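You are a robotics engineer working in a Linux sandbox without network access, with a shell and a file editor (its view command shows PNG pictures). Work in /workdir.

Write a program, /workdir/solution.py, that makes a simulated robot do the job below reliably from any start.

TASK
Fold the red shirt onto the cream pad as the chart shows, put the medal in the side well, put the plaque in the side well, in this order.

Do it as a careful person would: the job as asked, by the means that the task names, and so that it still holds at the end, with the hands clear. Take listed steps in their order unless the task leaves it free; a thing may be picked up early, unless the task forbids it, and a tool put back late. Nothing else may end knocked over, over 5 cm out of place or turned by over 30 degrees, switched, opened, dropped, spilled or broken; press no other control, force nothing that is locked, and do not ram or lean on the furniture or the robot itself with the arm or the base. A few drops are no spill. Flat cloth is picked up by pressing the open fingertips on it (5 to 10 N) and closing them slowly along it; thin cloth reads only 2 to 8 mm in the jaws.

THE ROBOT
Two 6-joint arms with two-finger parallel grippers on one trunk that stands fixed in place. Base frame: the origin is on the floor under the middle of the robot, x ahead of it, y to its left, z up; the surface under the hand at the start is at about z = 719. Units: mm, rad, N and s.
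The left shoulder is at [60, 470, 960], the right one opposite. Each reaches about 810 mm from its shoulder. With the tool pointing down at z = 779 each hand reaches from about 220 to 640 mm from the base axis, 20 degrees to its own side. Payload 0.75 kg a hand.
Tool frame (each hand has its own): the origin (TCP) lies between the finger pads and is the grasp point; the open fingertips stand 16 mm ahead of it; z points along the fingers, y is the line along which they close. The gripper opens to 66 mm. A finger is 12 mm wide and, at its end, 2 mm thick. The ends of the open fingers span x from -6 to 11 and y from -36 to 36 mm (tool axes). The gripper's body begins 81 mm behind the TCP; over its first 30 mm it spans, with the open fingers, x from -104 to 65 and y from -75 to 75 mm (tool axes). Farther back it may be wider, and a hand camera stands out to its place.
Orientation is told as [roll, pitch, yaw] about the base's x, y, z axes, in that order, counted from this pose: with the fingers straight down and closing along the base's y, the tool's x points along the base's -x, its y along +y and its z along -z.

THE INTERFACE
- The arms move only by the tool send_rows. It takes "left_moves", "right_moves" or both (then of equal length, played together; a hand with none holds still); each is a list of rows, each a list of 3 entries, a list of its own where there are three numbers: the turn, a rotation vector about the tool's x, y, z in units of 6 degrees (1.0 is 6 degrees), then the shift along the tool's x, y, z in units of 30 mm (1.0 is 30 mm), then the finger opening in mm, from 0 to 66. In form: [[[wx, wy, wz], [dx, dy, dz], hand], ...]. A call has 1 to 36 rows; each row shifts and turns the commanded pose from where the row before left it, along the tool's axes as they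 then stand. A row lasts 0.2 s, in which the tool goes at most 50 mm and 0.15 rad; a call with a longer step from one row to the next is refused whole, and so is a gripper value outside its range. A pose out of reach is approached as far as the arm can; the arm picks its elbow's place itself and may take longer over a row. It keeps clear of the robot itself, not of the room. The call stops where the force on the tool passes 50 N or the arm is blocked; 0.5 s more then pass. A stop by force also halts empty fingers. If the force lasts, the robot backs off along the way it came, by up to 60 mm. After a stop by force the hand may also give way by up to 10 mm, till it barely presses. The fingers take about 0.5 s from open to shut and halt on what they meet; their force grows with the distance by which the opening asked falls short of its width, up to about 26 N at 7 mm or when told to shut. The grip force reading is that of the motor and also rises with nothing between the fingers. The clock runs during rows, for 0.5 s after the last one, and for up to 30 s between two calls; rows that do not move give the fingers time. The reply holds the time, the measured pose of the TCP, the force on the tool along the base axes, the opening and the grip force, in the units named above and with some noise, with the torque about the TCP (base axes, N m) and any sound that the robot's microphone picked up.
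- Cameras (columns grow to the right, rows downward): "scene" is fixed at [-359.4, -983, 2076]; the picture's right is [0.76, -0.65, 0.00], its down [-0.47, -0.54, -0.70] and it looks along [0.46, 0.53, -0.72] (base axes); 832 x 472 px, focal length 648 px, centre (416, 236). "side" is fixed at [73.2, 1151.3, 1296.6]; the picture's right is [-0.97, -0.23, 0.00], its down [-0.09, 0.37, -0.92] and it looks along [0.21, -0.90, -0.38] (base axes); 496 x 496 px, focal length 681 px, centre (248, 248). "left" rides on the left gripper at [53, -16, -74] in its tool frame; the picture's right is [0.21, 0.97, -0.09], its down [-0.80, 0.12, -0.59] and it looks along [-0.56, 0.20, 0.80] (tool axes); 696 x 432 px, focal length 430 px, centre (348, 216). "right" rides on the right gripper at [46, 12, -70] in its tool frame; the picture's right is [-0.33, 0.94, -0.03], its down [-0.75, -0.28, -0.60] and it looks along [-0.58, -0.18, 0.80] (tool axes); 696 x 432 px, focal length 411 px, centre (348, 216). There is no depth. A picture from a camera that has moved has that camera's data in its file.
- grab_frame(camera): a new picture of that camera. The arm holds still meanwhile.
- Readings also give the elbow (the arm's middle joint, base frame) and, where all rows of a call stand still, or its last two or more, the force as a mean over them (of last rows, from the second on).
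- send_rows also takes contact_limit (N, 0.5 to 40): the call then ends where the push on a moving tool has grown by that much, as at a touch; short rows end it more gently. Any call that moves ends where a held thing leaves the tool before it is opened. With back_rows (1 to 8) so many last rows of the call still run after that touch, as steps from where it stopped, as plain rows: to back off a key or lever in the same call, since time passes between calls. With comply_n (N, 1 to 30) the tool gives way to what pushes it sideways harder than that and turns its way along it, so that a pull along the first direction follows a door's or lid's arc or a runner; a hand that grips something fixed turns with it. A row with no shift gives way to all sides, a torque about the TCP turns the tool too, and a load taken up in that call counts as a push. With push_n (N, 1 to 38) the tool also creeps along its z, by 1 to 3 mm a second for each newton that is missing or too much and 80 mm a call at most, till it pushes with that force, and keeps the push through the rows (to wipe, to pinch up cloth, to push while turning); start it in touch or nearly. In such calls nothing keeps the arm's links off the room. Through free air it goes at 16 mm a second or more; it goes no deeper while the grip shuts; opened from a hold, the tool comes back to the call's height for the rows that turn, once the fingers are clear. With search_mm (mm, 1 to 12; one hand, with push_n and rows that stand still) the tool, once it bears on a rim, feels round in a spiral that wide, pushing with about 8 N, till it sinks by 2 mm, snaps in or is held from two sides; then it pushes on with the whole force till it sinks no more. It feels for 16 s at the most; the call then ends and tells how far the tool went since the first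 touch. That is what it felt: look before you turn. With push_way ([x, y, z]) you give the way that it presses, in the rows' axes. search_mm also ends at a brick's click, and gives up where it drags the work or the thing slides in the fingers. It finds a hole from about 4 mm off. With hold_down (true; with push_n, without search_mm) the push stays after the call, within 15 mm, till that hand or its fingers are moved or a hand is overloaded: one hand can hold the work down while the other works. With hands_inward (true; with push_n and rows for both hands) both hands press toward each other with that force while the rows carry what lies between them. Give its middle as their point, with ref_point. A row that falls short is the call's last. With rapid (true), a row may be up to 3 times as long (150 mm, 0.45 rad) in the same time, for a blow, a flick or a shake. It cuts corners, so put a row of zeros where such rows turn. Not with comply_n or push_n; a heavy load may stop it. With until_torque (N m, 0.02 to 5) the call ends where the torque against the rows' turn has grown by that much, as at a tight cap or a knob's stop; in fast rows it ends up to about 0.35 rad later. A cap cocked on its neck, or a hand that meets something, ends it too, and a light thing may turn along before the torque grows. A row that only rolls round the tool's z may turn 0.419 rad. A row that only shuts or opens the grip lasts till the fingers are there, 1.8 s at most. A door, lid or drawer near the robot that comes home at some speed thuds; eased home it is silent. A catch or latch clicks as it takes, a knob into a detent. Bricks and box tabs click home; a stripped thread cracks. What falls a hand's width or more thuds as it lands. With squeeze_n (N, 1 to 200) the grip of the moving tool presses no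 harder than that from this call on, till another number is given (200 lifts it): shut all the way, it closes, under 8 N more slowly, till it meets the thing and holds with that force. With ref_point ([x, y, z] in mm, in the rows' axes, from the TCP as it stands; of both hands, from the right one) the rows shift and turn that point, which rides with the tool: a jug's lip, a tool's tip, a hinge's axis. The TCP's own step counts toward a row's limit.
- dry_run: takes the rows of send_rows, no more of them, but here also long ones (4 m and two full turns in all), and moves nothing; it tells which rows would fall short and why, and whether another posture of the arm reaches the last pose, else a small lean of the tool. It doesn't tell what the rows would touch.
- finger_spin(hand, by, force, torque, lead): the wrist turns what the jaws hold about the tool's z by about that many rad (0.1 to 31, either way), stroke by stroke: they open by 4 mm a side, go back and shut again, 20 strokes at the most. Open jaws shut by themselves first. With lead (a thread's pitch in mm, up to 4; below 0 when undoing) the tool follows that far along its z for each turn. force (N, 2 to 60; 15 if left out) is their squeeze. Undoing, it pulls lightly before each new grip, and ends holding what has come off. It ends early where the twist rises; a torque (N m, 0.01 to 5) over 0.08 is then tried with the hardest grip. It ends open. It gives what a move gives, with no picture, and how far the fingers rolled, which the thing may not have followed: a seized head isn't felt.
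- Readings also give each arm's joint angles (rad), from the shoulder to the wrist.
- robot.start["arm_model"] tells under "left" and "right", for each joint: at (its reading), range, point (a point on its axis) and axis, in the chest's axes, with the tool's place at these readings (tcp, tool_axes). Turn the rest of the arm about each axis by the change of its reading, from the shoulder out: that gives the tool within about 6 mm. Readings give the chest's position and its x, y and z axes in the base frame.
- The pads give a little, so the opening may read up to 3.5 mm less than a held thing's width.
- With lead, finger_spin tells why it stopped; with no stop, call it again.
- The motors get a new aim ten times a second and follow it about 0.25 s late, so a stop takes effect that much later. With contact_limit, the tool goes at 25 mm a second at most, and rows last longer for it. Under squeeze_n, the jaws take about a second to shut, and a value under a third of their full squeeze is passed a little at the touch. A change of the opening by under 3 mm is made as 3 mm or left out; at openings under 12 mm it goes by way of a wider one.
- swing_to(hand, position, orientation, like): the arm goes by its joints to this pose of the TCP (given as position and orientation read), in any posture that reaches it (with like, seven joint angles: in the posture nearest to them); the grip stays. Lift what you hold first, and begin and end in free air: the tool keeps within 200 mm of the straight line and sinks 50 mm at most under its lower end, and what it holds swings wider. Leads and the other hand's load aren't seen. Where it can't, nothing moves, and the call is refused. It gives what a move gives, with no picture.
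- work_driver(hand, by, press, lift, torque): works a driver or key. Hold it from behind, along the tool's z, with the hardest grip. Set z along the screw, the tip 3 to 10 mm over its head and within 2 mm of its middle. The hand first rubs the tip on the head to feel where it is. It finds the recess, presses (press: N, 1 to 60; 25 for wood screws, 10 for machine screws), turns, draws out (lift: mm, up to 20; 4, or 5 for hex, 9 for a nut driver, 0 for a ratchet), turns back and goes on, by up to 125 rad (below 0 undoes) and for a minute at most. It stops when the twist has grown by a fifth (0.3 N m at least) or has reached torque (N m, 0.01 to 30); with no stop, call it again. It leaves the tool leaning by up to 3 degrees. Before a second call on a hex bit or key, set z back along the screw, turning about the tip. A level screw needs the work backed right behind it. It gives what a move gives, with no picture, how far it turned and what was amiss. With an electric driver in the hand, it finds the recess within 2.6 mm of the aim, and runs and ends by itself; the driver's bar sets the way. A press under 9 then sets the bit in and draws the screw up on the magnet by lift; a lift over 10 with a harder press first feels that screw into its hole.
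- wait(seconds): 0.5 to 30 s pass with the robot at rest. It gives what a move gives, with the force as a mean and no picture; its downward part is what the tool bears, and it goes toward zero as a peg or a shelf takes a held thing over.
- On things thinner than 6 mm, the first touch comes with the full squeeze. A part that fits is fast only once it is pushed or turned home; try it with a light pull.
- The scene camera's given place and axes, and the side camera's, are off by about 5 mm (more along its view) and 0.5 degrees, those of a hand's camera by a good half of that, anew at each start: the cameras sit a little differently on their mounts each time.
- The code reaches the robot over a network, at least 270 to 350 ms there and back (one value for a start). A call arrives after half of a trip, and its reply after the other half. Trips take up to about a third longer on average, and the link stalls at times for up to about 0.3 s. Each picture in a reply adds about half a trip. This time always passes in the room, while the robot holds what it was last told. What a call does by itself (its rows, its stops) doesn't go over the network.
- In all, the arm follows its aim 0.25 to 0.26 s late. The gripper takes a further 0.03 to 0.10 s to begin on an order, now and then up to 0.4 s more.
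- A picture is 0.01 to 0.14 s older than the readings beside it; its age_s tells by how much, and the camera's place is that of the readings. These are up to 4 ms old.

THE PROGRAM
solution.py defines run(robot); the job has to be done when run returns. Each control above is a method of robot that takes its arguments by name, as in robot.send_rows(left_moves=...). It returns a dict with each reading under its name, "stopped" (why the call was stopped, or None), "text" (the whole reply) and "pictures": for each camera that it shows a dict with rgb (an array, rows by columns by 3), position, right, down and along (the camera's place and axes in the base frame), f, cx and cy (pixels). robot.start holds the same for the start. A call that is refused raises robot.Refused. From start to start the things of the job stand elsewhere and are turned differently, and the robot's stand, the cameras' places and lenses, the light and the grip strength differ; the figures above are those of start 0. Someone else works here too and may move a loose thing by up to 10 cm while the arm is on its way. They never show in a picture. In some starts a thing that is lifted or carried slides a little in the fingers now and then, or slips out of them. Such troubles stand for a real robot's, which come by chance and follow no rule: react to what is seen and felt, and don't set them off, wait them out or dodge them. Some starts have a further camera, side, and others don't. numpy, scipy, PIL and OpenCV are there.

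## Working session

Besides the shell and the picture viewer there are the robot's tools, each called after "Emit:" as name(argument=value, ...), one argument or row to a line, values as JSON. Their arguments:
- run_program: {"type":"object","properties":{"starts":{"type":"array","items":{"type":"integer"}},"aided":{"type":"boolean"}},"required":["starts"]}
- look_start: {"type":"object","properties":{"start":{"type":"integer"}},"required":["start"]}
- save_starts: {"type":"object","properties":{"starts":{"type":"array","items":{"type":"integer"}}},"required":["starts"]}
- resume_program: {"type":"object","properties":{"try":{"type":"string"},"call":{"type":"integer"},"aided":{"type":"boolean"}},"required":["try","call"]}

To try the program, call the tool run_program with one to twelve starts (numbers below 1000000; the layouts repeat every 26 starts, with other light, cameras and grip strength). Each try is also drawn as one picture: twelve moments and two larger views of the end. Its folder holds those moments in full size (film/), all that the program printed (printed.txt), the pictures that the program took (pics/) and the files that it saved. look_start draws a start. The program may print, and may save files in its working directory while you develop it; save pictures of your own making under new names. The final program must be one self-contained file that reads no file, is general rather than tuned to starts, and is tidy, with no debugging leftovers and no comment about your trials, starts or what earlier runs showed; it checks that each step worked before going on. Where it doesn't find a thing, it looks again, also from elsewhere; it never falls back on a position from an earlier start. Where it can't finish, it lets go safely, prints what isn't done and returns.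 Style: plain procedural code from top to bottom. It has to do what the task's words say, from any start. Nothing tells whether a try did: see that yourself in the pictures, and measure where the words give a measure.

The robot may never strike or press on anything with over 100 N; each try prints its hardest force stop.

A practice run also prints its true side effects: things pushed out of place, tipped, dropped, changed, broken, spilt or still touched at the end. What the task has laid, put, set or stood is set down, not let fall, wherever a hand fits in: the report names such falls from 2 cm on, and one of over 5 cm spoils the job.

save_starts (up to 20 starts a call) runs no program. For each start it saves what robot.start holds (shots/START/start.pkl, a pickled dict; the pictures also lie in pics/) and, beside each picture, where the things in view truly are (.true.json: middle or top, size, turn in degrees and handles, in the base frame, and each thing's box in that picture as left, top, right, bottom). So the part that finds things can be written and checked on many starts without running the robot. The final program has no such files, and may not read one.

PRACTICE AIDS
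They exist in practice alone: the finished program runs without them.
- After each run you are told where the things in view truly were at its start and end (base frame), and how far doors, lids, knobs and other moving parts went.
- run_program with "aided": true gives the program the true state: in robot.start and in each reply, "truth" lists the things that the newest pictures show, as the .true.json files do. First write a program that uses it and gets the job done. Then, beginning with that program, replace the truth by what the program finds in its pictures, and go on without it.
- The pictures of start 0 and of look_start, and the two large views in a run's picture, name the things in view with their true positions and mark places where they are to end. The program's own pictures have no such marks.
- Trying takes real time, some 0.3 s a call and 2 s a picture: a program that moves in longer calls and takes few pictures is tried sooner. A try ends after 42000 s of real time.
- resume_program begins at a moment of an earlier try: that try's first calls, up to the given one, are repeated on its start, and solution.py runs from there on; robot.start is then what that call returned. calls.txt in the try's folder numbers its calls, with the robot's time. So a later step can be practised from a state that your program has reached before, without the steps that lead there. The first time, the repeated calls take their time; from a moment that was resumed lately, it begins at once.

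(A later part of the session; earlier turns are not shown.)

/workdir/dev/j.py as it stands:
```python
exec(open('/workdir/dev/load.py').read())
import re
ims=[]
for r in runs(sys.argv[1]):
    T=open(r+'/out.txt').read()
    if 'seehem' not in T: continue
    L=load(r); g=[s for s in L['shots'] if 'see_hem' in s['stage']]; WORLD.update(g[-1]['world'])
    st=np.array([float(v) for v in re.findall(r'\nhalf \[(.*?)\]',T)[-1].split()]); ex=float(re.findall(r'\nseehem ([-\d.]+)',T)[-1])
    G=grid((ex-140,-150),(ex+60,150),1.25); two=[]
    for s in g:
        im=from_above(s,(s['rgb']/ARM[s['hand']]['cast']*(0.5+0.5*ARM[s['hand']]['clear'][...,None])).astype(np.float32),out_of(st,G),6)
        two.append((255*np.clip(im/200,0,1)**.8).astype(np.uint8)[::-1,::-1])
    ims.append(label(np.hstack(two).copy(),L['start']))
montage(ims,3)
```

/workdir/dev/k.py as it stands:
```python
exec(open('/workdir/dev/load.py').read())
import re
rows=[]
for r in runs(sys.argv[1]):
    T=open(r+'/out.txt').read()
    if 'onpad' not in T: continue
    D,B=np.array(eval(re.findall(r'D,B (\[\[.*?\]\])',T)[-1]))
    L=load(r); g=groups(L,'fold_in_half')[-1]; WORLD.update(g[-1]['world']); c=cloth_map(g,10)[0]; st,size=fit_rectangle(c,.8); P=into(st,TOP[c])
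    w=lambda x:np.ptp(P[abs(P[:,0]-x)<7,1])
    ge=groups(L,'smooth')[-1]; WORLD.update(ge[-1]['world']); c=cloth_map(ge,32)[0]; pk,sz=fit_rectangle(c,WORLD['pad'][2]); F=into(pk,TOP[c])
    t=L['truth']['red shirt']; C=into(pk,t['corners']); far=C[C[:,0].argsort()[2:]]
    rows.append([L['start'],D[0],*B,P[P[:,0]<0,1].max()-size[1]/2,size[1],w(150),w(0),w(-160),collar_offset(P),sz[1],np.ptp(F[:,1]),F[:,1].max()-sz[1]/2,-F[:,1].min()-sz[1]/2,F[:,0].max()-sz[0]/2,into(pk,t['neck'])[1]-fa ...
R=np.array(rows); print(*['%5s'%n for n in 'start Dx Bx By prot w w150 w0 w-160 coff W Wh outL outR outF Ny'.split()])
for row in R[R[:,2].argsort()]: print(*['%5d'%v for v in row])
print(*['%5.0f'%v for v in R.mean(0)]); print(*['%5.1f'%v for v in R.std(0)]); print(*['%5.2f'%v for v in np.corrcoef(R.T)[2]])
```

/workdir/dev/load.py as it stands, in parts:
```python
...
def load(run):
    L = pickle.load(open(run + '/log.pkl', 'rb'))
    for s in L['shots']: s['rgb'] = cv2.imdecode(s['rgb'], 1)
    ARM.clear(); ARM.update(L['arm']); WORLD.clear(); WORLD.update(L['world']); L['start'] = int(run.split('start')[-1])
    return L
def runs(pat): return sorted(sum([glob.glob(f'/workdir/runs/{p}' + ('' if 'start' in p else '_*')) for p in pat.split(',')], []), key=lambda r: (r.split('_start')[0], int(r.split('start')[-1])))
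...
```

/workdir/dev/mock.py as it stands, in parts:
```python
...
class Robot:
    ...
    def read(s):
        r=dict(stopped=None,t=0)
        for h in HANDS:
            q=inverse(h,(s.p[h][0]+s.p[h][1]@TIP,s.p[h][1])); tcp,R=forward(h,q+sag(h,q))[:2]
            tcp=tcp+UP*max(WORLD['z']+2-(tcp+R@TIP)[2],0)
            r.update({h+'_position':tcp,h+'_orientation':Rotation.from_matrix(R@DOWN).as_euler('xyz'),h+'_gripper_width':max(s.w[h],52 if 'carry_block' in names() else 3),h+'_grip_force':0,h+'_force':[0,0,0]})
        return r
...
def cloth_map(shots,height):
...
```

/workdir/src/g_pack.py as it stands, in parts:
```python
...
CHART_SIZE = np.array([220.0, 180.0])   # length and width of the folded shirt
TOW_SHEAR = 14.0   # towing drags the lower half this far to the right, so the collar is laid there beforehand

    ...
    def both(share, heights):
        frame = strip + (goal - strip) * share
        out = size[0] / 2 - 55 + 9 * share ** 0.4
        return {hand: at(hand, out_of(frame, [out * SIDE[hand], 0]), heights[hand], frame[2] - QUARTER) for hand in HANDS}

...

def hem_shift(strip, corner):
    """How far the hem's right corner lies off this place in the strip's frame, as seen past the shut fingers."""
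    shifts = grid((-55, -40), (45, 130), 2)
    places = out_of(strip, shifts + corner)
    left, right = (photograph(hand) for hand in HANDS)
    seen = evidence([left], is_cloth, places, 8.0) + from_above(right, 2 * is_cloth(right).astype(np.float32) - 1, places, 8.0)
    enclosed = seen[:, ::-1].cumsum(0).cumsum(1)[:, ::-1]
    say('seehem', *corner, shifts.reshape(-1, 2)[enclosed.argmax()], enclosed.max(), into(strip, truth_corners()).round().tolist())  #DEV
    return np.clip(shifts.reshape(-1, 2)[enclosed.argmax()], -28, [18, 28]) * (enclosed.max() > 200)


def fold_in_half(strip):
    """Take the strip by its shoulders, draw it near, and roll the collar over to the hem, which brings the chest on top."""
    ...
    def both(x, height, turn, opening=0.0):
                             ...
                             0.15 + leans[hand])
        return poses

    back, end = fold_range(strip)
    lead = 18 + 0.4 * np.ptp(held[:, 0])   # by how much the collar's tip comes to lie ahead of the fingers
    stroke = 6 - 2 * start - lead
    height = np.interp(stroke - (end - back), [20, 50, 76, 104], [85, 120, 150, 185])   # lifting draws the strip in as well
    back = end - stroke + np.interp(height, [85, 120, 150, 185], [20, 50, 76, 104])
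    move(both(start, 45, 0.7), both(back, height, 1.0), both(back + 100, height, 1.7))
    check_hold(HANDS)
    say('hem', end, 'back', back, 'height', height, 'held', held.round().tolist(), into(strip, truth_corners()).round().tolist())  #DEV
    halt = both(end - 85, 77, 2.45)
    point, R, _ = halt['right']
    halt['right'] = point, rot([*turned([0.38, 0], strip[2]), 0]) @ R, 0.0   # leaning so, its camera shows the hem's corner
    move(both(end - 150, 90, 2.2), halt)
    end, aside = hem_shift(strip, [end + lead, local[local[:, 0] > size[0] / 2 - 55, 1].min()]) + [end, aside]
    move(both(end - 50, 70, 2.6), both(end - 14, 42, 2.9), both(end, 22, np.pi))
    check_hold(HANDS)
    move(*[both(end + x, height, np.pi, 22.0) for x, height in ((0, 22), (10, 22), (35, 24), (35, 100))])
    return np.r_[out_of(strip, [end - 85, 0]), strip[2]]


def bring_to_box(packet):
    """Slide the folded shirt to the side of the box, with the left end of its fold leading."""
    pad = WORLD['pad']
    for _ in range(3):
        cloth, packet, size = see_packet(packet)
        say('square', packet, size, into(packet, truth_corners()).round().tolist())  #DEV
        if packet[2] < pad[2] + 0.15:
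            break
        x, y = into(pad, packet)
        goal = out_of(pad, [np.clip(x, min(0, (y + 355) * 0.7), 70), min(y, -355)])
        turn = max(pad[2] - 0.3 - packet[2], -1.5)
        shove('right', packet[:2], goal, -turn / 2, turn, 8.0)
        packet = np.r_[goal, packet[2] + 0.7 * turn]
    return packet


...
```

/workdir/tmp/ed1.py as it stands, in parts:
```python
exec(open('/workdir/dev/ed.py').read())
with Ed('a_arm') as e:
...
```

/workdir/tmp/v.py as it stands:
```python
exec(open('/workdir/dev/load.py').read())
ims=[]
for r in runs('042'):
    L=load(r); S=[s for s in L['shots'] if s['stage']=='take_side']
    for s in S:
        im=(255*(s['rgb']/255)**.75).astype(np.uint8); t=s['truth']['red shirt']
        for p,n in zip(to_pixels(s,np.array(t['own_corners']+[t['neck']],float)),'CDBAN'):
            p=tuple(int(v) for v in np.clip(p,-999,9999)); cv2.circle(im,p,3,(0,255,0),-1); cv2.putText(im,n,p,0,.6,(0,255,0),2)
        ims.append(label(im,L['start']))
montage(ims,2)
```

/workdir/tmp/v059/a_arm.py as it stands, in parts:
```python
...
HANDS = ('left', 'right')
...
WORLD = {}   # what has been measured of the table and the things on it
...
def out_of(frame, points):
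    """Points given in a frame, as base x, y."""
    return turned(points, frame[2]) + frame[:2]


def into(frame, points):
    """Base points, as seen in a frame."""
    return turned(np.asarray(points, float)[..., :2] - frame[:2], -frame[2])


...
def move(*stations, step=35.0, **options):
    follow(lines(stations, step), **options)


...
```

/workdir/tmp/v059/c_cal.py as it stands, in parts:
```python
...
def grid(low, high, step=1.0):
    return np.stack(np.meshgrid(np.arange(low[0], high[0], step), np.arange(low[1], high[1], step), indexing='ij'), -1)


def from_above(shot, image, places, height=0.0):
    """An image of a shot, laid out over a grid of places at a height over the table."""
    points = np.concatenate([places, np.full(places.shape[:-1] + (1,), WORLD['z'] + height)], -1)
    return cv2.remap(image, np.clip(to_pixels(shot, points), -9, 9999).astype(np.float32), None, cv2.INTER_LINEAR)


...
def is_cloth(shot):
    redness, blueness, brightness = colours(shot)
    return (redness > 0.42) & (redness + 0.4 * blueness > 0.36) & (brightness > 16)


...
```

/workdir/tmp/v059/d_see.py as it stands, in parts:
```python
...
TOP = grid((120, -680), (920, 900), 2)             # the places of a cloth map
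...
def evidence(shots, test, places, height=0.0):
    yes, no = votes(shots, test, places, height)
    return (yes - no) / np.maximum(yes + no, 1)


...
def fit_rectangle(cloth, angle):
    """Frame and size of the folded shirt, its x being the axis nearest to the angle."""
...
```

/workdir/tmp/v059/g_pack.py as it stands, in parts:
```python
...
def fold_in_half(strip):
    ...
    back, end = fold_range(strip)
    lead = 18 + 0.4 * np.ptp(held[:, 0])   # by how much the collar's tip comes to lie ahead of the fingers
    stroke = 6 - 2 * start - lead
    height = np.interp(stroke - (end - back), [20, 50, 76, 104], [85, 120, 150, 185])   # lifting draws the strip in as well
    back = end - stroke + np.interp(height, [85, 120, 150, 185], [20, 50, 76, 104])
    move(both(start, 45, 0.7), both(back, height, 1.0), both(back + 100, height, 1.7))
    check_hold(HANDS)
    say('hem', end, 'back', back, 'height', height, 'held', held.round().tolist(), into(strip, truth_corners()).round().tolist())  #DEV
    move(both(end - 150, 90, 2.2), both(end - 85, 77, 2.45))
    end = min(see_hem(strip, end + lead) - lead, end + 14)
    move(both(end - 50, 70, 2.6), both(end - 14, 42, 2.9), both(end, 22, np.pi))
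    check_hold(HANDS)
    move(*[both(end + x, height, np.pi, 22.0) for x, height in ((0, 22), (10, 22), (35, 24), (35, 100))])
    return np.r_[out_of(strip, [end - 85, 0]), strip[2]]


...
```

```bash
cd /workdir && mkdir -p tmp/v060 && cp src/*.py tmp/v060/ && python3 dev/r.py 060 300 4; cp tmp/m.png tmp/m1.png; python3 dev/v.py 060; python3 dev/k.py 060; grep -h seehem runs/060_*/out.txt | cut -c1-200; sed -i "s/'see_hem'/'hem_shift'/" dev/j.py; python3 dev/j.py 060
```

```text
 468 hull 214x185 c( -4,  4) a  3 fill 0.91 | med 209x169 c( -3,  2) a  3 out(far,l,near,r) [ 2 10  3  5] | vs target [-3 10  5 -3] | N [82 -5] top 31
 469 hull 213x188 c(  9,  2) a -1 fill 0.94 | med 206x182 c(  7,  0) a -1 out(far,l,near,r) [5 3 3 1] | vs target [  5   8 -12   3] | N [102  -2] top 45
 470 hull 227x197 c( 12, -2) a  0 fill 0.85 | med 205x182 c(  4,  0) a  0 out(far,l,near,r) [19  4  3  9] | vs target [17  7 -8 10] | N [105 -20] top 35
 474 hull 228x205 c( -1,  2) a -1 fill 0.86 | med 210x188 c( -4,  2) a -3 out(far,l,near,r) [12  8  6  6] | vs target [ 2 14  5 13] | N [89 27] top 34
 475 hull 228x227 c( 10, -6) a  4 fill 0.84 | med 212x203 c(  4, -1) a  4 out(far,l,near,r) [13  5  2 17] | vs target [16 20 -4 25] | N [88 23] top 32
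 476 hull 216x199 c(  4,  3) a  1 fill 0.91 | med 208x187 c(  2,  2) a  0 out(far,l,near,r) [6 9 2 3] | vs target [ 4 15 -6  5] | N [93 10] top 31
 477 hull 227x193 c(  0,  3) a -3 fill 0.87 | med 214x175 c(  0, -1) a -4 out(far,l,near,r) [ 5 14  8  3] | vs target [7 8 3 6] | N [67 16] top 33
 479 hull 213x232 c(  1,-11) a  2 fill 0.80 | med 203x190 c(  0, -3) a  0 out(far,l,near,r) [ 7 14  5 25] | vs target [-1 17 -2 34] | N [95 17] top 30
 484 hull 232x229 c( -1, -5) a -6 fill 0.80 | med 210x193 c( -9, -4) a -6 out(far,l,near,r) [18 17  2 17] | vs target [ 0 13 12 38] | N [107   7] top 41
 485 hull 222x196 c(  1, -6) a -7 fill 0.88 | med 209x178 c( -2,-11) a -7 out(far,l,near,r) [ 9 14  3  3] | vs target [ 1 -3  4 25] | N [90  3] top 32
 489 hull 224x180 c( -3,  5) a  0 fill 0.89 | med 212x164 c(  0,  3) a  0 out(far,l,near,r) [3 8 8 8] | vs target [-1  5  5 -4] | N [81  8] top 37
 492 hull 221x196 c(  7,-15) a -2 fill 0.90 | med 212x180 c(  8,-11) a -4 out(far,l,near,r) [3 5 7 9] | vs target [10 -5 -9 26] | N [75  2] top 36
start   FLx   FLy   NLx   NLy   NRx   NRy   FRx   FRy aSide aFold    cx    cy    Nx    Ny    Hx    Hy    hx    hy    sx    sy    pk   pad
  485   111    61   -96    83  -109   -80    84  -112    -7    -4    -8    -8    86   -22   103   -14   -79    84  -132  -497     3    17
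  484    74    93   -98    92  -108   -82    71  -120    -6    -3    -9    -1    97   -10    86   -40   -86    78   -50  -411    -1    -5
  492   118    73   -93    80   -92   -83   108  -105    -3     0     1   -12    85   -16   111   -11   -83    74  -185  -427    14    -3
  474   101    82  -105    87  -101   -80    93  -102    -3     1    -9     4    89    21    98     0   -86    73    -2  -510   -10     3
  476   102    80   -98    89   -89   -80   108   -92    -3     3    -3     3    94    10    97     6   -83    84   -18  -436     4     1
  477   114    70  -107    78  -100   -83   104   -95    -2     2   -10    -2    75     3   101    18   -88    73   -89  -361    -1     3
  479    62   104  -100    91   -97   -89    89  -118    -2     0    -6    -1    91    14    98   -17   -86    84     0  -379    -5    -6
  469   109    87   -83    98   -91   -83   108   -84    -1    -2     5     3   107     0   102     9   -82    79   -15  -422    -2    -2
  470    84    96   -93    90   -97   -80    99   -97    -1    -1     1     3   106   -15    91     0   -75    84   -19  -380     0   -11
  489   102    88  -103    83  -101   -79   107   -89     0     0    -7     2    86     6   104    14   -85    71     4  -345    -9   -10
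  475    73   106   -93    91   -96   -94    90  -108     0     0     0    -3    99    25   100   -15   -88    81     3  -528   -11    -9
  468    99    86  -112    69   -99   -89   106   -85     2     4    -9     0    86    -1   101    13   -87    66    -7  -406   -10    -4
  478    96    86   -99    87   -99   -84    98  -101    -3     0    -5    -1    92     1   100    -3   -84    78   -43  -426    -2    -2
  7.5  17.3  13.0   7.3   7.4   5.9   4.5  11.3  11.8   2.7   2.7   5.2   5.0   8.9  14.7   6.2  16.5   3.7   6.0  58.9  56.6   7.2   7.5
-0.53 -0.14  0.50 -0.25 -0.30  0.49 -0.50  0.55  0.62  1.00  0.62  0.19  0.38  0.11  0.42  0.14  0.55 -0.29 -0.46  0.58  0.24 -0.55 -0.63
-0.65 -0.20  0.38 -0.16  0.31  0.16  0.23  0.16  0.49  0.38  0.28 -0.07  1.00  0.39  0.47 -0.49  0.42 -0.03 -0.05  0.85  0.19 -0.62 -0.28
start    Dx    Bx    By  prot     w  w150    w0 w-160  coff     W    Wh  outL  outR  outF    Ny
  492   225   330  -323     7   163   162   163   175     6   180   195     5     9     3    -2
  469   228   332  -312     3   163   161   164   169     1   182   187     3     1     5    -2
  489   231   333  -334    23   153   158   153   157    -1   164   181     7     8     3     7
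  474   222   333  -323     2   160   166   160   162     4   188   203     8     5    13    31
  476   223   343  -321     2   169   168   171   175    -8   187   199     9     3     5    16
  479   233   345  -312     3   171   171   170   175    -7   190   230    14    25     6    21
  475   235   346  -318     6   174   170   174   182     4   203   227     5    18    13    25
  468   230   346  -315     2   160   159   161   163    -8   169   183     9     4     3    -1
  485   233   350  -314     1   165   165   166   163   -14   178   196    14     3     8     1
  477   249   352  -327     6   164   164   166   172     0   175   192    14     1     3    13
  484   223   352  -315    11   162   161   167   172   -16   193   229    16    18    19     5
  470   231   359  -313    21   161   162   163   170   -19   182   197     5     9    20   -15
  478   230   343  -319     8   164   164   165   170    -5   183   202    10     9     9     9
  7.5   7.0   9.0   6.6   7.1   5.4   4.0   5.4   7.0   8.5  10.2  16.8   4.2   7.3   6.0  13.0
-0.28  0.42  1.00  0.41  0.15  0.26  0.15  0.41  0.23 -0.76  0.19  0.32  0.48  0.20  0.55 -0.22
seehem 64.87303780740426 -80.89021901266288 [ 7 -8] 1247.2607 [[66.0, 17.0], [64.0, -24.0], [-59.0, 60.0], [-68.0, -45.0], [-47.0, -24.0]]
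seehem 73.50900340040896 -74.50091119181513 [13 -2] 921.08887 [[75.0, 18.0], [64.0, -14.0], [-49.0, 26.0], [-56.0, -66.0], [-42.0, -13.0]]
seehem 77.43160299175197 -80.99269909953591 [13  4] 673.8545 [[75.0, 20.0], [78.0, -23.0], [-35.0, 80.0], [-44.0, -40.0], [-50.0, -30.0]]
seehem 31.48432407578499 -80.31130476712279 [ 1 52] 775.6299 [[38.0, 40.0], [29.0, 4.0], [-99.0, 11.0], [-104.0, -26.0], [-94.0, -16.0]]
seehem 58.87805002546878 -85.68696459841524 [27 44] 1035.7705 [[74.0, 16.0], [59.0, -28.0], [-51.0, 16.0], [-81.0, -34.0], [-56.0, -14.0]]
seehem 78.50271202538349 -84.26307585959015 [25 58] 782.0674 [[90.0, 34.0], [77.0, -8.0], [-25.0, 54.0], [-52.0, -47.0], [-42.0, -14.0]]
seehem 94.31045822535364 -82.63831536103315 [-5 54] 581.68945 [[106.0, 55.0], [77.0, 27.0], [2.0, 41.0], [-44.0, -44.0], [-20.0, -8.0]]
seehem 84.82783099313471 -87.65443908732783 [-1 54] 661.3203 [[84.0, 20.0], [78.0, -15.0], [-22.0, 53.0], [-42.0, -54.0], [-41.0, -17.0]]
seehem 70.2 -81.62906747905956 [ 9 76] 428.6162 [[55.0, 4.0], [69.0, -30.0], [-67.0, 63.0], [-49.0, -40.0], [-52.0, -31.0]]
seehem 17.139785174783945 -83.48609488738668 [ 9 80] 463.875 [[23.0, 37.0], [24.0, -13.0], [-122.0, 59.0], [-132.0, -37.0], [-105.0, -37.0]]
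seehem 100.13100596468117 -78.63505266639903 [-3 -4] 1324.2539 [[101.0, 33.0], [94.0, -3.0], [-7.0, 79.0], [-33.0, -70.0], [-21.0, -8.0]]
seehem 73.41254810063243 -81.80698299313657 [11  4] 1570.2744 [[96.0, 37.0], [79.0, -15.0], [-77.0, -17.0], [-76.0, -26.0], [-46.0, -12.0]]
```

View /workdir/tmp/m1.png

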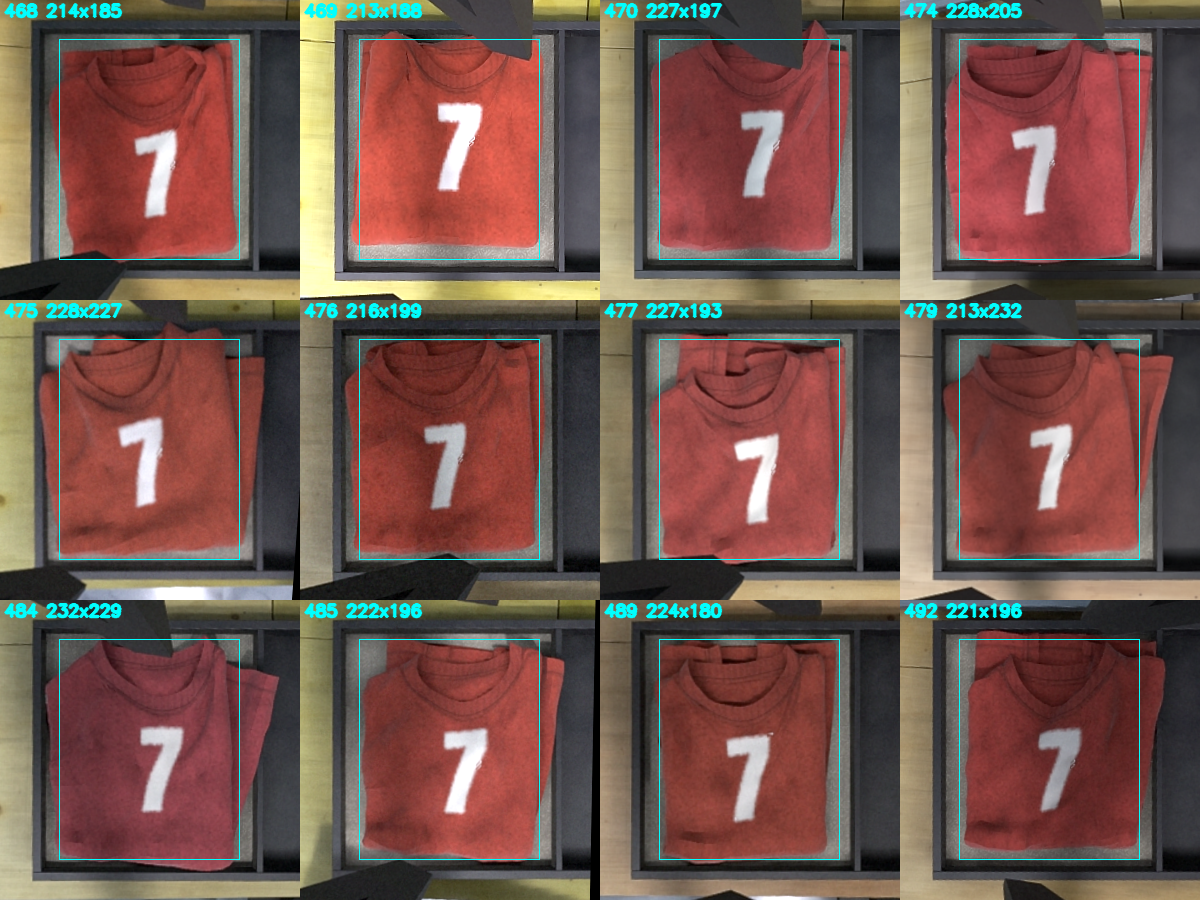

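View /workdir/tmp/m.png

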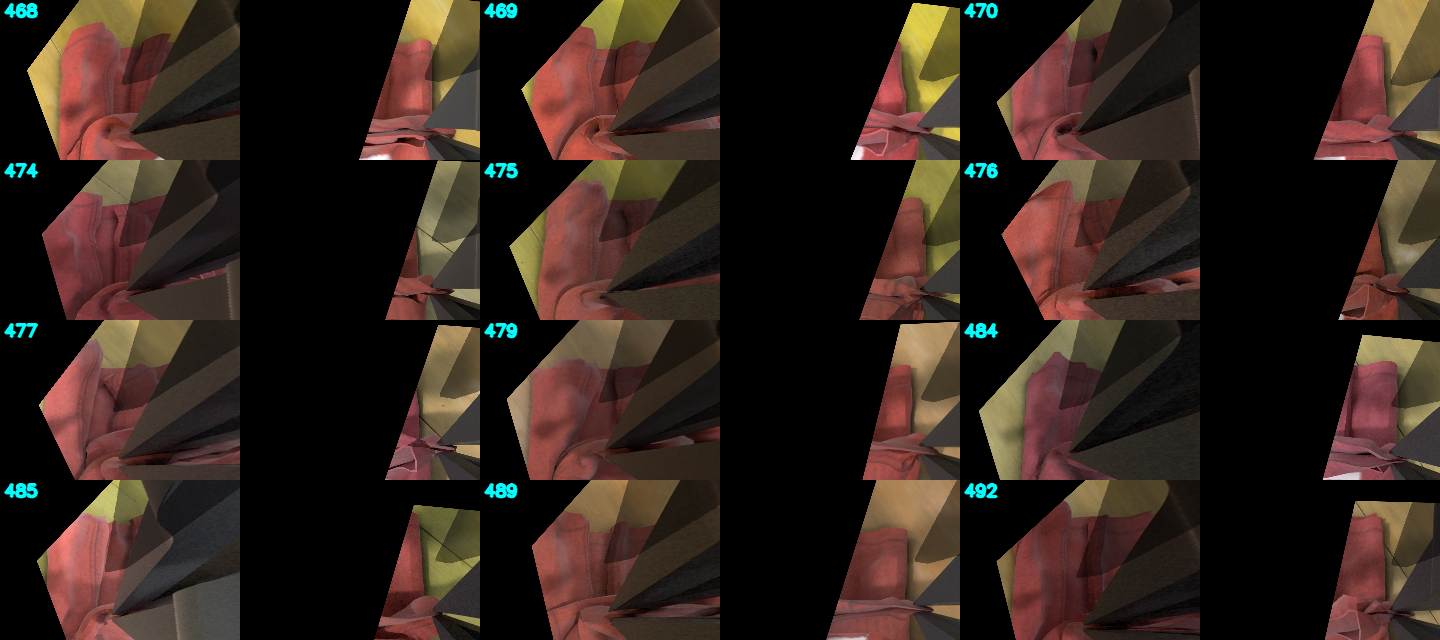

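```bash
cd /workdir && cat src/b_cam.py && grep -n "def evidence" -A14 src/d_see.py && grep -n "def is_cloth" -A12 src/d_see.py && grep -n "def blobs" -A10 src/*.py; grep -n "def see_hem" -A14 tmp/v059/g_pack.py; grep -n "see_hem" tmp/v059/g_pack.py
```

```text
# ---------------------------------------------------------------- cameras

SRGB_TOE = 14.0   # added to a pixel's value, it makes a colour cast a plain factor


def camera_axes(picture):
    return np.array([picture['right'], picture['down'], picture['along']], float).T


def begin(robot):
    STATE.update(robot=robot, readings=robot.start)
    WORLD.clear()
    WORLD['z'] = TABLE_Z
    for hand in HANDS:
        picture = robot.start['pictures'].get(hand) or robot.grab_frame(camera=hand)['pictures'][hand]
        point, R = read_pose(hand)
        ARM[hand] = dict(error=np.zeros(12), mount=(R.T @ (picture['position'] - point), R.T @ camera_axes(picture)))
        synchronise(hand, 66.0)


def photograph(hand):
    """A picture from a hand's camera, with the joint angles as they were read."""
    shot = dict(STATE['robot'].grab_frame(camera=hand)['pictures'][hand], hand=hand)
    offset, axes = ARM[hand]['mount']
    R = Rotation.from_matrix(camera_axes(shot) @ axes.T).as_matrix()
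    shot['q'] = inverse(hand, (shot['position'] - R @ offset, R))
    return shot


def viewpoint(hand, xy, distance, wide=None):
    """Pose that shows a place between the fingers, from as straight above as the arm allows.

    wide is the direction along which the picture's long side should lie.
    """
    offset, axes = ARM[hand]['mount']
    ray, way, roll = unit(axes @ [0, -0.12, 1]), bearing(hand, xy), inverse(hand, aim(hand))[5]
    for tilt in np.arange(0, 1.2, 0.06):
        sight, options = tool_axes(0, tilt, way)[:, 2], []
        for yaw in np.arange(-3.1, 3.1, 0.15):
            R = tool_axes(way + yaw)
            R = rot(unit(np.cross(R @ ray, sight)) * np.arccos(R @ ray @ sight)) @ R
            pose = over(xy) - sight * distance - R @ offset, R, 66.0
            q = inverse(hand, pose)
            askew = 0 if wide is None else abs(wrap(heading(R @ axes[:, 0]) - wide, np.pi))
            if feasible(hand, pose) and askew < 0.2 + tilt:
                options.append((askew + 0.05 * abs(q[5] - roll), pose))
        if options:
            return min(options, key=lambda option: option[0])[1]
    raise Trouble('a place cannot be looked at')


def hover(hand, pose, height):
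    """The pose, open and drawn up so that the camera shows where its fingertips were."""
    ray = pose[1] @ ARM[hand]['mount'][1] @ [0, -0.3, 1]
    point = pose[0] + height * np.r_[ray[:2] / min(ray[2], -0.7), 1]
    return within_reach(hand, (np.maximum(point, [DECK[0] + 60, -np.inf, 0]), pose[1], 66.0))
27:def evidence(shots, test, places, height=0.0):
28-    yes, no = votes(shots, test, places, height)
29-    return (yes - no) / np.maximum(yes + no, 1)
30-
31-
32-def best_frame(places, parts, angles):
33-    """The frame in which polygons cover the most of their maps, and the area covered; parts are (map, polygon)."""
34-    step = places[1, 0, 0] - places[0, 0, 0]
35-    half = int(max(np.linalg.norm(polygon, axis=1).max() for _, polygon in parts) / step) + 2
36-    around = grid((-half, -half), (half + 1, half + 1)) * step
37-    best = None, -np.inf
38-    for angle in angles:
39-        score = sum(cv2.filter2D(image.astype(np.float32), -1, np.clip(depth(turned(polygon, angle), around) / step + 0.5, 0, 1),
40-                                 borderType=cv2.BORDER_CONSTANT) for image, polygon in parts) * step ** 2
41-        if score.max() > best[1]:
78:def see_hem(strip, expected):
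79-    """How far along the strip its hem lies, as the hands' cameras see it past the carried collar."""
80-    local = grid((expected - 30, -50), (expected + 31, 51), 2)
81-    seen = evidence([photograph(hand) for hand in HANDS], is_cloth, out_of(strip, local), 6.0).sum(axis=1)
82-    say('seehem', expected, local[np.cumsum(seen).argmax(), 0, 0], seen[0], seen[-1], into(strip, truth_corners()).round().tolist())  #DEV
83-    return local[np.cumsum(seen).argmax(), 0, 0] if min(seen[0], -seen[-1]) > 10 else expected
84-
85-
86-def fold_in_half(strip):
87-    """Take the strip by its shoulders, draw it near, and roll the collar over to the hem, which brings the chest on top."""
88-    cloth, strip, size = see_strip(strip)
89-    say('half', strip, size, into(strip, truth_corners()).round().tolist())  #DEV
90-    local = into(strip, TOP[cloth])
91-    across = local[abs(local[:, 0] + size[0] / 2 - 40) < 10, 1]
92-    sides, leans = {'left': across.max() - 7, 'right': across.min() + 11}, {'left': 0.35, 'right': 0.0}
78:def see_hem(strip, expected):
116:    end = min(see_hem(strip, end + lead) - lead, end + 14)
```

```bash
cd /workdir && sed -n 1,27p src/d_see.py; grep -n "is_cloth\b" src/*.py | head -5; grep -n "def blobs\|def is_cloth\|def from_above\|def grown" -A11 src/c_cal.py src/a_arm.py src/f_cloth.py src/d_see.py| head -90
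```

```text
# ---------------------------------------------------------------- finding things

def rectangle(x0, x1, y0, y1):
    return np.array([[x0, y0], [x1, y0], [x1, y1], [x0, y1]], float)


PAD = rectangle(-119.5, 119.5, -106, 106)   # the box, in the frame of its pad
BOX = rectangle(-130, 130, -202, 117)
AROUND_BOX = rectangle(-150, 150, -235, 150)
WELL_Y, WELL_FLOOR, PAD_TOP, RIM = -153.0, 6.0, 18.0, 32.0
FACES = {'medal': (52, 52), 'plaque': (46, 63)}   # the medal's blue case and the plaque's gold plate
TOP = grid((120, -680), (920, 900), 2)             # the places of a cloth map


def votes(shots, test, places, height=0.0):
    """For each place, how many shots show it passing the test and how many show it failing."""
    yes, no = np.zeros((2,) + places.shape[:2], np.float32)
    for shot in shots:
        passed, clear = test(shot), ARM[shot['hand']]['clear']
        yes += from_above(shot, (passed & clear).astype(np.float32), places, height)
        no += from_above(shot, (~passed & clear).astype(np.float32), places, height)
    return yes, no


def evidence(shots, test, places, height=0.0):
src/c_cal.py:41:def is_cloth(shot):
src/d_see.py:66:    yes, no = votes(shots, lambda shot: is_wood(shot) | is_cloth(shot), places)
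src/d_see.py:95:        border = (abs(black - 0.5) < 0.25) & ARM[shot['hand']]['clear'] & ~grown(is_cloth(shot), 9)
src/d_see.py:132:    feature[~ARM[shot['hand']]['clear'] | grown(is_cloth(shot) & (brightness > 70), 3)] = np.nan
src/d_see.py:155:    yes, no = votes(shots, is_cloth, TOP, height)
src/c_cal.py:28:def from_above(shot, image, places, height=0.0):
src/c_cal.py-29-    """An image of a shot, laid out over a grid of places at a height over the table."""
src/c_cal.py-30-    points = np.concatenate([places, np.full(places.shape[:-1] + (1,), WORLD['z'] + height)], -1)
src/c_cal.py-31-    return cv2.remap(image, np.clip(to_pixels(shot, points), -9, 9999).astype(np.float32), None, cv2.INTER_LINEAR)
src/c_cal.py-32-
src/c_cal.py-33-
src/c_cal.py-34-def colours(shot):
src/c_cal.py-35-    """Redness, blueness and brightness of every pixel."""
src/c_cal.py-36-    balanced = np.maximum((shot['rgb'] + SRGB_TOE) / ARM[shot['hand']]['cast'] - SRGB_TOE, 0).astype(np.float32)
src/c_cal.py-37-    red, green, blue = cv2.split(cv2.GaussianBlur(balanced, (0, 0), 0.9) + 4)
src/c_cal.py-38-    return np.log(red / green), np.log(blue / green), np.maximum(np.maximum(red, green), blue)
src/c_cal.py-39-
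--
src/c_cal.py:41:def is_cloth(shot):
src/c_cal.py-42-    redness, blueness, brightness = colours(shot)
src/c_cal.py-43-    return (redness > 0.42) & (redness + 0.4 * blueness > 0.36) & (brightness > 16)
src/c_cal.py-44-
src/c_cal.py-45-
src/c_cal.py-46-def is_wood(shot):
src/c_cal.py-47-    redness, blueness, brightness = colours(shot)
src/c_cal.py-48-    return (redness + 0.4 * blueness < 0.3) & (redness - blueness > 0.11) & (brightness > 30)
src/c_cal.py-49-
src/c_cal.py-50-
src/c_cal.py-51-def is_black(shot):
src/c_cal.py-52-    redness, blueness, brightness = colours(shot)
--
src/c_cal.py:64:def grown(mask, size):
src/c_cal.py-65-    return cv2.dilate(mask.astype(np.uint8), disc(size)) > 0
src/c_cal.py-66-
src/c_cal.py-67-
src/c_cal.py:68:def blobs(mask, least=1):
src/c_cal.py-69-    """The connected parts of a mask, the largest first."""
src/c_cal.py-70-    _, labels, stats, _ = cv2.connectedComponentsWithStats(mask.astype(np.uint8))
src/c_cal.py-71-    return [labels == k for k in np.argsort(-stats[:, 4]) if k and stats[k, 4] >= least]
src/c_cal.py-72-
src/c_cal.py-73-
src/c_cal.py-74-# ---------------------------------------------------------------- calibration
src/c_cal.py-75-
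src/c_cal.py-76-FINGER_CORNERS = np.array([[6.0, -33.5, 0.0], [6.0, 33.5, 0.0]])   # of the open fingers, from the fingertip point
src/c_cal.py-77-ERROR_SIZES = np.r_[np.radians([0.8, 0.8, 0.8, 3, 3, 3, 0.3, 0.3, 0.3]), 3, 3, 3]   # joints, camera turn, camera place
src/c_cal.py-78-PATCH = 12   # half the side of a patch of wood grain, in grid cells
src/c_cal.py-79-
```

```bash
cd /workdir && cat > dev/j2.py <<'EOF'
exec(open('/workdir/dev/load.py').read())
import re
rows=[];ims=[]
for r in runs(sys.argv[1]):
    T=open(r+'/out.txt').read()
    if 'seehem' not in T: continue
    L=load(r); g=[s for s in L['shots'] if 'hem_shift' in s['stage'] or 'see_hem' in s['stage']]; WORLD.update(g[-1]['world'])
    st=np.array([float(v) for v in re.findall(r'\nhalf \[(.*?)\]',T)[-1].split()]); ex=float(re.findall(r'\nseehem ([-\d.]+)',T)[-1])
    t0=np.array(eval(re.findall(r'\nhalf .*?(\[\[.*\]\])',T)[-1])); t1=np.array(eval(re.findall(r'\nseehem .*?(\[\[.*\]\])',T)[-1]))
    s0=[s for s in L['shots'] if 'fold_in_half' in s['stage'] and 'see_strip' in s['stage']]
    cloth=cloth_map(s0,10.)[0]; local=into(st,TOP[cloth]); size=fit_rectangle(cloth,st[2])[1]
    b=local[abs(local[:,0]-size[0]/2+40)<15,1]; before=np.percentile(b,[99,1])
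    G=grid((ex-55,-130),(ex-25,131),2); out=[]
    for s,k in zip(g,(1,-1)):
        c,w=(from_above(s,t(s).astype(np.float32),out_of(st,G),8.).mean(0)[::k] for t in (is_cloth,is_wood))
        y=G[0,::k,1]
        sc=np.array([min(c[i-6:i].mean(),w[i+1:i+6].mean()) for i in range(70,len(y)-6)])
        sc2=np.array([c[i-6:i].mean()-c[i:i+6].mean() for i in range(70,len(y)-6)])
        i=sc2.argmax(); out+= [y[70+i]-k,sc2[i],sc[i]]
    tr=(t1[:2,1]-t0[:2,1])
    print(L['start'],'left %5.0f (%.2f %.2f) right %5.0f (%.2f %.2f)'%(out[0]-before[0],out[1],out[2],out[3]-before[1],out[4],out[5]),'true',tr,before.round(), 'x true',t1[:2,0]-round(ex))
EOF
python3 dev/j2.py 060; python3 dev/j2.py 059
```

```text
468 left    -4 (0.93 0.93) right   -13 (0.99 0.99) true [ -7. -10.] [ 79. -78.] x true [ 1. -1.]
469 left     0 (0.84 0.45) right    -7 (0.90 0.94) true [-1. -2.] [ 81. -72.] x true [  1. -10.]
470 left     1 (0.47 0.08) right    -2 (0.99 0.99) true [5. 2.] [ 78. -79.] x true [-2.  1.]
474 left    12 (0.86 0.00) right     5 (0.48 0.48) true [13. 15.] [ 83. -78.] x true [ 7. -2.]
475 left   -12 (0.95 0.99) right   -24 (0.96 0.97) true [-18. -20.] [ 81. -83.] x true [15.  0.]
476 left    11 (0.81 0.01) right     5 (0.88 0.88) true [13. 11.] [ 82. -82.] x true [11. -2.]
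477 left    13 (0.81 0.23) right     6 (0.56 0.56) true [12. 13.] [ 80. -81.] x true [ 12. -17.]
479 left     2 (0.95 1.00) right    -5 (1.00 1.00) true [ 0. -1.] [ 83. -86.] x true [-1. -7.]
484 left   -10 (0.92 1.00) right   -17 (1.00 1.00) true [-12. -14.] [ 77. -80.] x true [-15.  -1.]
485 left    12 (0.98 0.60) right     2 (0.93 0.93) true [10.  7.] [ 79. -81.] x true [6. 7.]
489 left    -1 (0.85 0.00) right    -9 (1.00 1.00) true [-1. -5.] [ 82. -76.] x true [ 1. -6.]
492 left     3 (0.93 0.87) right    -2 (0.98 0.98) true [ 0. -3.] [ 80. -79.] x true [23.  6.]
443 left     9 (0.91 0.01) right    -4 (0.09 0.09) true [7. 7.] [ 84. -87.] x true [14. -2.]
444 left    13 (0.76 0.16) right    74 (0.00 0.00) true [14. 16.] [ 88. -83.] x true [10. -9.]
446 left    -7 (0.99 0.34) right   -15 (1.00 1.00) true [-12. -10.] [ 84. -86.] x true [17. 12.]
449 left    30 (0.95 0.12) right    79 (0.00 0.00) true [31. 26.] [ 87. -88.] x true [5. 4.]
453 left    20 (0.84 0.00) right    70 (0.00 0.00) true [23. 18.] [ 79. -79.] x true [ 1. -9.]
455 left     2 (0.96 0.56) right    -7 (0.02 0.02) true [-1. -3.] [ 85. -84.] x true [10.  1.]
457 left     5 (0.92 0.74) right    -4 (0.69 0.69) true [ 7. -4.] [ 82. -81.] x true [  9. -10.]
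459 left    25 (0.95 0.68) right    63 (0.00 0.00) true [22. 19.] [ 76. -72.] x true [14. -2.]
461 left    23 (0.91 0.19) right    10 (0.05 0.05) true [16. 18.] [ 76. -79.] x true [6. 7.]
463 left   -13 (0.95 1.00) right   -19 (0.92 0.94) true [-17. -20.] [ 82. -80.] x true [19.  0.]
466 left     2 (0.95 0.59) right    -9 (0.61 0.63) true [-3. -6.] [ 85. -70.] x true [ 3. 11.]
```

```bash
cd /workdir && cat > tmp/e.py <<'EOF'
exec(open('/workdir/dev/ed.py').read())
p='/workdir/src/g_pack.py'; s=open(p).read()
a=s.index('def hem_shift'); b=s.index('def fold_in_half')
s=s[:a]+'''def hem_shift(strip, corner):
    """How far the hem's left corner lies off this place in the strip's frame, as the hands' cameras see it past the collar."""
    shots = [photograph(hand) for hand in HANDS]
    end, side = grid((-30, -130), (31, -29), 2), grid((-55, -56), (-25, 46), 2)
    along = evidence(shots, is_cloth, out_of(strip, end + corner), 6.0).mean(axis=1)
    across = from_above(shots[0], is_cloth(shots[0]).astype(np.float32), out_of(strip, side + corner), 8.0).mean(axis=0) * 2 - 1
    shift = np.array([end[along.cumsum().argmax(), 0, 0], side[0, across.cumsum().argmax(), 1]])
    say('seehem', *corner, shift, along[[0, -1]], across[[0, -1]], into(strip, truth_corners()).round().tolist())  #DEV
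    return np.clip(shift, -30, [14, 30]) * [min(seen[0], -seen[-1]) > 0.2 for seen in (along, across)]


'''+s[b:]
a=s.index("    halt = both(end - 85"); b=s.index("    move(both(end - 50, 70, 2.6)")
old=open('/workdir/tmp/v059/g_pack.py').read()
print(old[old.index("    move(both(start, 45"):old.index("def bring_to_box")])
s=s[:a]+'''    move(both(end - 150, 90, 2.2), both(end - 85, 77, 2.45))
    hem_left = np.percentile(local[abs(local[:, 0] - size[0] / 2 + 40) < 15, 1], 99)
    end, aside = hem_shift(strip, [end + lead, hem_left]) + [end, aside]
'''+s[b:]
s=s.replace("TOW_SHEAR = 14.0","TOW_SHEAR = 16.0")
open(p,'w').write(s)
EOF
python3 tmp/e.py; sh dev/build.sh
cat > dev/j2.py <<'EOF'
exec(open('/workdir/dev/load.py').read())
import re
def say(*a): pass
def truth_corners(): return np.zeros((5,2))
E=[]
for r in sum([runs(a) for a in sys.argv[1:]],[]):
    T=open(r+'/out.txt').read()
    if 'seehem' not in T: continue
    L=load(r); g=[s for s in L['shots'] if 'hem_shift' in s['stage'] or 'see_hem' in s['stage']]; WORLD.update(g[-1]['world'])
    st=np.array([float(v) for v in re.findall(r'\nhalf \[(.*?)\]',T)[-1].split()]); ex=float(re.findall(r'\nseehem ([-\d.]+)',T)[-1])
    t0=np.array(eval(re.findall(r'\nhalf .*?(\[\[.*\]\])',T)[-1])); t1=np.array(eval(re.findall(r'\nseehem .*?(\[\[.*\]\])',T)[-1]))
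    s0=[s for s in L['shots'] if 'fold_in_half' in s['stage'] and 'see_strip' in s['stage']]
    cloth=cloth_map(s0,10.)[0]; local=into(st,TOP[cloth]); size=fit_rectangle(cloth,st[2])[1]
    photograph=lambda h: g[-2:][h=='right']
    sh=hem_shift(st,[ex,np.percentile(local[abs(local[:, 0] - size[0] / 2 + 40) < 15, 1], 99)])
    tr=[t1[:2,0].mean()-ex,(t1[:2,1]-t0[:2,1]).mean()]; E.append(sh-tr)
    print(L['start'],sh,np.round(tr))
print(np.mean(E,0),np.std(E,0))
EOF
python3 dev/j2.py 057 059 060
```

```text
    move(both(start, 45, 0.7), both(back, height, 1.0), both(back + 100, height, 1.7))
    check_hold(HANDS)
    say('hem', end, 'back', back, 'height', height, 'held', held.round().tolist(), into(strip, truth_corners()).round().tolist())  #DEV
    move(both(end - 150, 90, 2.2), both(end - 85, 77, 2.45))
    end = min(see_hem(strip, end + lead) - lead, end + 14)
    move(both(end - 50, 70, 2.6), both(end - 14, 42, 2.9), both(end, 22, np.pi))
    check_hold(HANDS)
    move(*[both(end + x, height, np.pi, 22.0) for x, height in ((0, 22), (10, 22), (35, 24), (35, 100))])
    return np.r_[out_of(strip, [end - 85, 0]), strip[2]]



1518 solution.py
443 [8 8] [6. 7.]
444 [14 12] [ 1. 15.]
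446 [10 -8] [ 15. -11.]
449 [ 0 30] [ 4. 28.]
453 [-2 20] [-4. 20.]
455 [6 0] [ 5. -2.]
457 [14  6] [-1.  2.]
459 [12 24] [ 6. 20.]
461 [ 2 22] [ 6. 17.]
463 [  0 -12] [ 10. -18.]
466 [6 0] [ 7. -4.]
468 [14 -6] [ 0. -8.]
469 [14  0] [-4. -2.]
470 [ 0 -2] [-1.  4.]
474 [ 4 10] [ 2. 14.]
475 [  0 -12] [  8. -19.]
476 [ 0 12] [ 5. 12.]
477 [-2 12] [-3. 12.]
479 [4 2] [-4. -0.]
484 [  0 -10] [ -8. -13.]
485 [12 10] [6. 8.]
489 [-4 -2] [-3. -3.]
492 [12  2] [14. -2.]
[2.5 1.8] [7.3 3. ]
```

```bash
cd /workdir && sed -i 's/TOW_SHEAR = 16.0/TOW_SHEAR = 17.0/' src/g_pack.py && cat dev/i.py | head -30; cat dev/k.py | head -30; python3 dev/i.py 060
```

```text
import re,glob,sys,itertools,numpy as np
np.set_printoptions(precision=2,suppress=True,linewidth=200)
rows=[]
for r in sorted(glob.glob('/workdir/runs/'+sys.argv[1]+'_*')):
    T=open(r+'/out.txt').read()
    if 'onpad' not in T: continue
    m=re.findall(r'\nhem ([-\d.]+) back ([-\d.]+) height ([-\d.]+) held (\[\[.*?\]\]) (\[\[.*\]\])',T)[-1]
    end,back,h=map(float,m[:3]); held=np.array(eval(m[3])); t1=np.array(eval(m[4]))
    last=lambda k,i=-1: np.array(eval(re.findall('\n'+k+r' .*?(\[\[.*\]\])',T)[i]))
    t0=last('half'); t2=last('square',0); t3=last('packet'); t4=last('onpad')
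    f=lambda k:[float(v) for v in k.split()]
    st,size=map(f,re.findall(r'\nhalf \[(.*?)\] \[(.*?)\]',T)[-1]); hd,s0=map(f,re.findall(r'\nheld \[(.*?)\] start \[(.*?)\]',T)[-1])
    nh=lambda t:t[4,0]-t[:2,0].mean(); ny=lambda t:t[4,1]-t[:2,1].mean()
    rows.append(dict(start=int(r.split('start')[-1]),new=int(r.split('/')[-1][:3])>56,d=held[0,0]-held[1,0],h=h,back=back,N0=t0[4,1],w=size[1],ang=st[2],sx=s0[0],sy=s0[1],hx=hd[0],hy=hd[1],gy=held[:,1].mean(),nh=nh(t3),shoves=T.count('\nsquare'),
      swing=t1[:2,1].mean()-t0[:2,1].mean(),fold=ny(t3)-ny(t0),tow=ny(t4)-ny(t3),S=ny(t4)-ny(t0)))
D={k:np.array([r[k] for r in rows],float) for k in rows[0]}
for y,c in (('swing','d h back N0 w ang gy'),('fold','d h back N0 w ang gy swing'),('tow','new d h N0 w sx sy hx hy nh fold'),('S','new d h back N0 w ang gy sx sy'),('S','new d h back N0 w ang gy sx sy swing')):
    print(y,'mean %.1f sd %.1f'%(D[y].mean(),D[y].std()), 'new: %.1f'%D[y][D['new']>0].mean())
    for n in (1,2,3):
        res=[]
        for cc in itertools.combinations(c.split(),n):
            A=np.array([D[k] for k in cc]+[np.ones(len(rows))]).T; w=np.linalg.lstsq(A,D[y],rcond=None)[0]; res.append(((A@w-D[y]).std().round(1),cc,w))
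        print('   ',*min(res,key=lambda a:a[0]))
exec(open('/workdir/dev/load.py').read())
import re
rows=[]
for r in runs(sys.argv[1]):
    T=open(r+'/out.txt').read()
    if 'onpad' not in T: continue
    D,B=np.array(eval(re.findall(r'D,B (\[\[.*?\]\])',T)[-1]))
    L=load(r); g=groups(L,'fold_in_half')[-1]; WORLD.update(g[-1]['world']); c=cloth_map(g,10)[0]; st,size=fit_rectangle(c,.8); P=into(st,TOP[c])
    w=lambda x:np.ptp(P[abs(P[:,0]-x)<7,1])
    ge=groups(L,'smooth')[-1]; WORLD.update(ge[-1]['world']); c=cloth_map(ge,32)[0]; pk,sz=fit_rectangle(c,WORLD['pad'][2]); F=into(pk,TOP[c])
    t=L['truth']['red shirt']; C=into(pk,t['corners']); far=C[C[:,0].argsort()[2:]]
    rows.append([L['start'],D[0],*B,P[P[:,0]<0,1].max()-size[1]/2,size[1],w(150),w(0),w(-160),collar_offset(P),sz[1],np.ptp(F[:,1]),F[:,1].max()-sz[1]/2,-F[:,1].min()-sz[1]/2,F[:,0].max()-sz[0]/2,into(pk,t['neck'])[1]-far[:,1].mean()])
R=np.array(rows); print(*['%5s'%n for n in 'start Dx Bx By prot w w150 w0 w-160 coff W Wh outL outR outF Ny'.split()])
for row in R[R[:,2].argsort()]: print(*['%5d'%v for v in row])
print(*['%5.0f'%v for v in R.mean(0)]); print(*['%5.1f'%v for v in R.std(0)]); print(*['%5.2f'%v for v in np.corrcoef(R.T)[2]])
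swing mean 0.5 sd 10.2 new: 0.5
    9.3 ('d',) [  0.88 -16.55]
    7.4 ('d', 'gy') [  1.29  -2.6  -22.61]
    6.9 ('d', 'ang', 'gy') [  1.49  60.48  -3.1  -78.28]
fold mean -6.2 sd 18.1 new: -6.2
    15.3 ('w',) [   1.8  -301.77]
    14.3 ('w', 'swing') [   1.66   -0.55 -278.94]
    12.5 ('h', 'w', 'ang') [   0.93    2.47 -245.06 -286.59]
tow mean 23.8 sd 7.3 new: 23.8
    6.4 ('N0',) [-0.46 21.38]
    5.4 ('N0', 'sy') [-0.55 -0.06 -4.99]
    5.1 ('h', 'N0', 'sy') [-0.21 -0.73 -0.08  6.56]
S mean 17.6 sd 19.5 new: 17.6
    17.1 ('w',) [   1.74 -267.99]
    16.1 ('w', 'sx') [   1.73    0.09 -262.1 ]
    13.4 ('h', 'w', 'ang') [   1.17    2.53 -280.29 -265.07]
S mean 17.6 sd 19.5 new: 17.6
    17.1 ('w',) [   1.74 -267.99]
    16.1 ('w', 'sx') [   1.73    0.09 -262.1 ]
    13.4 ('h', 'w', 'ang') [   1.17    2.53 -280.29 -265.07]
```

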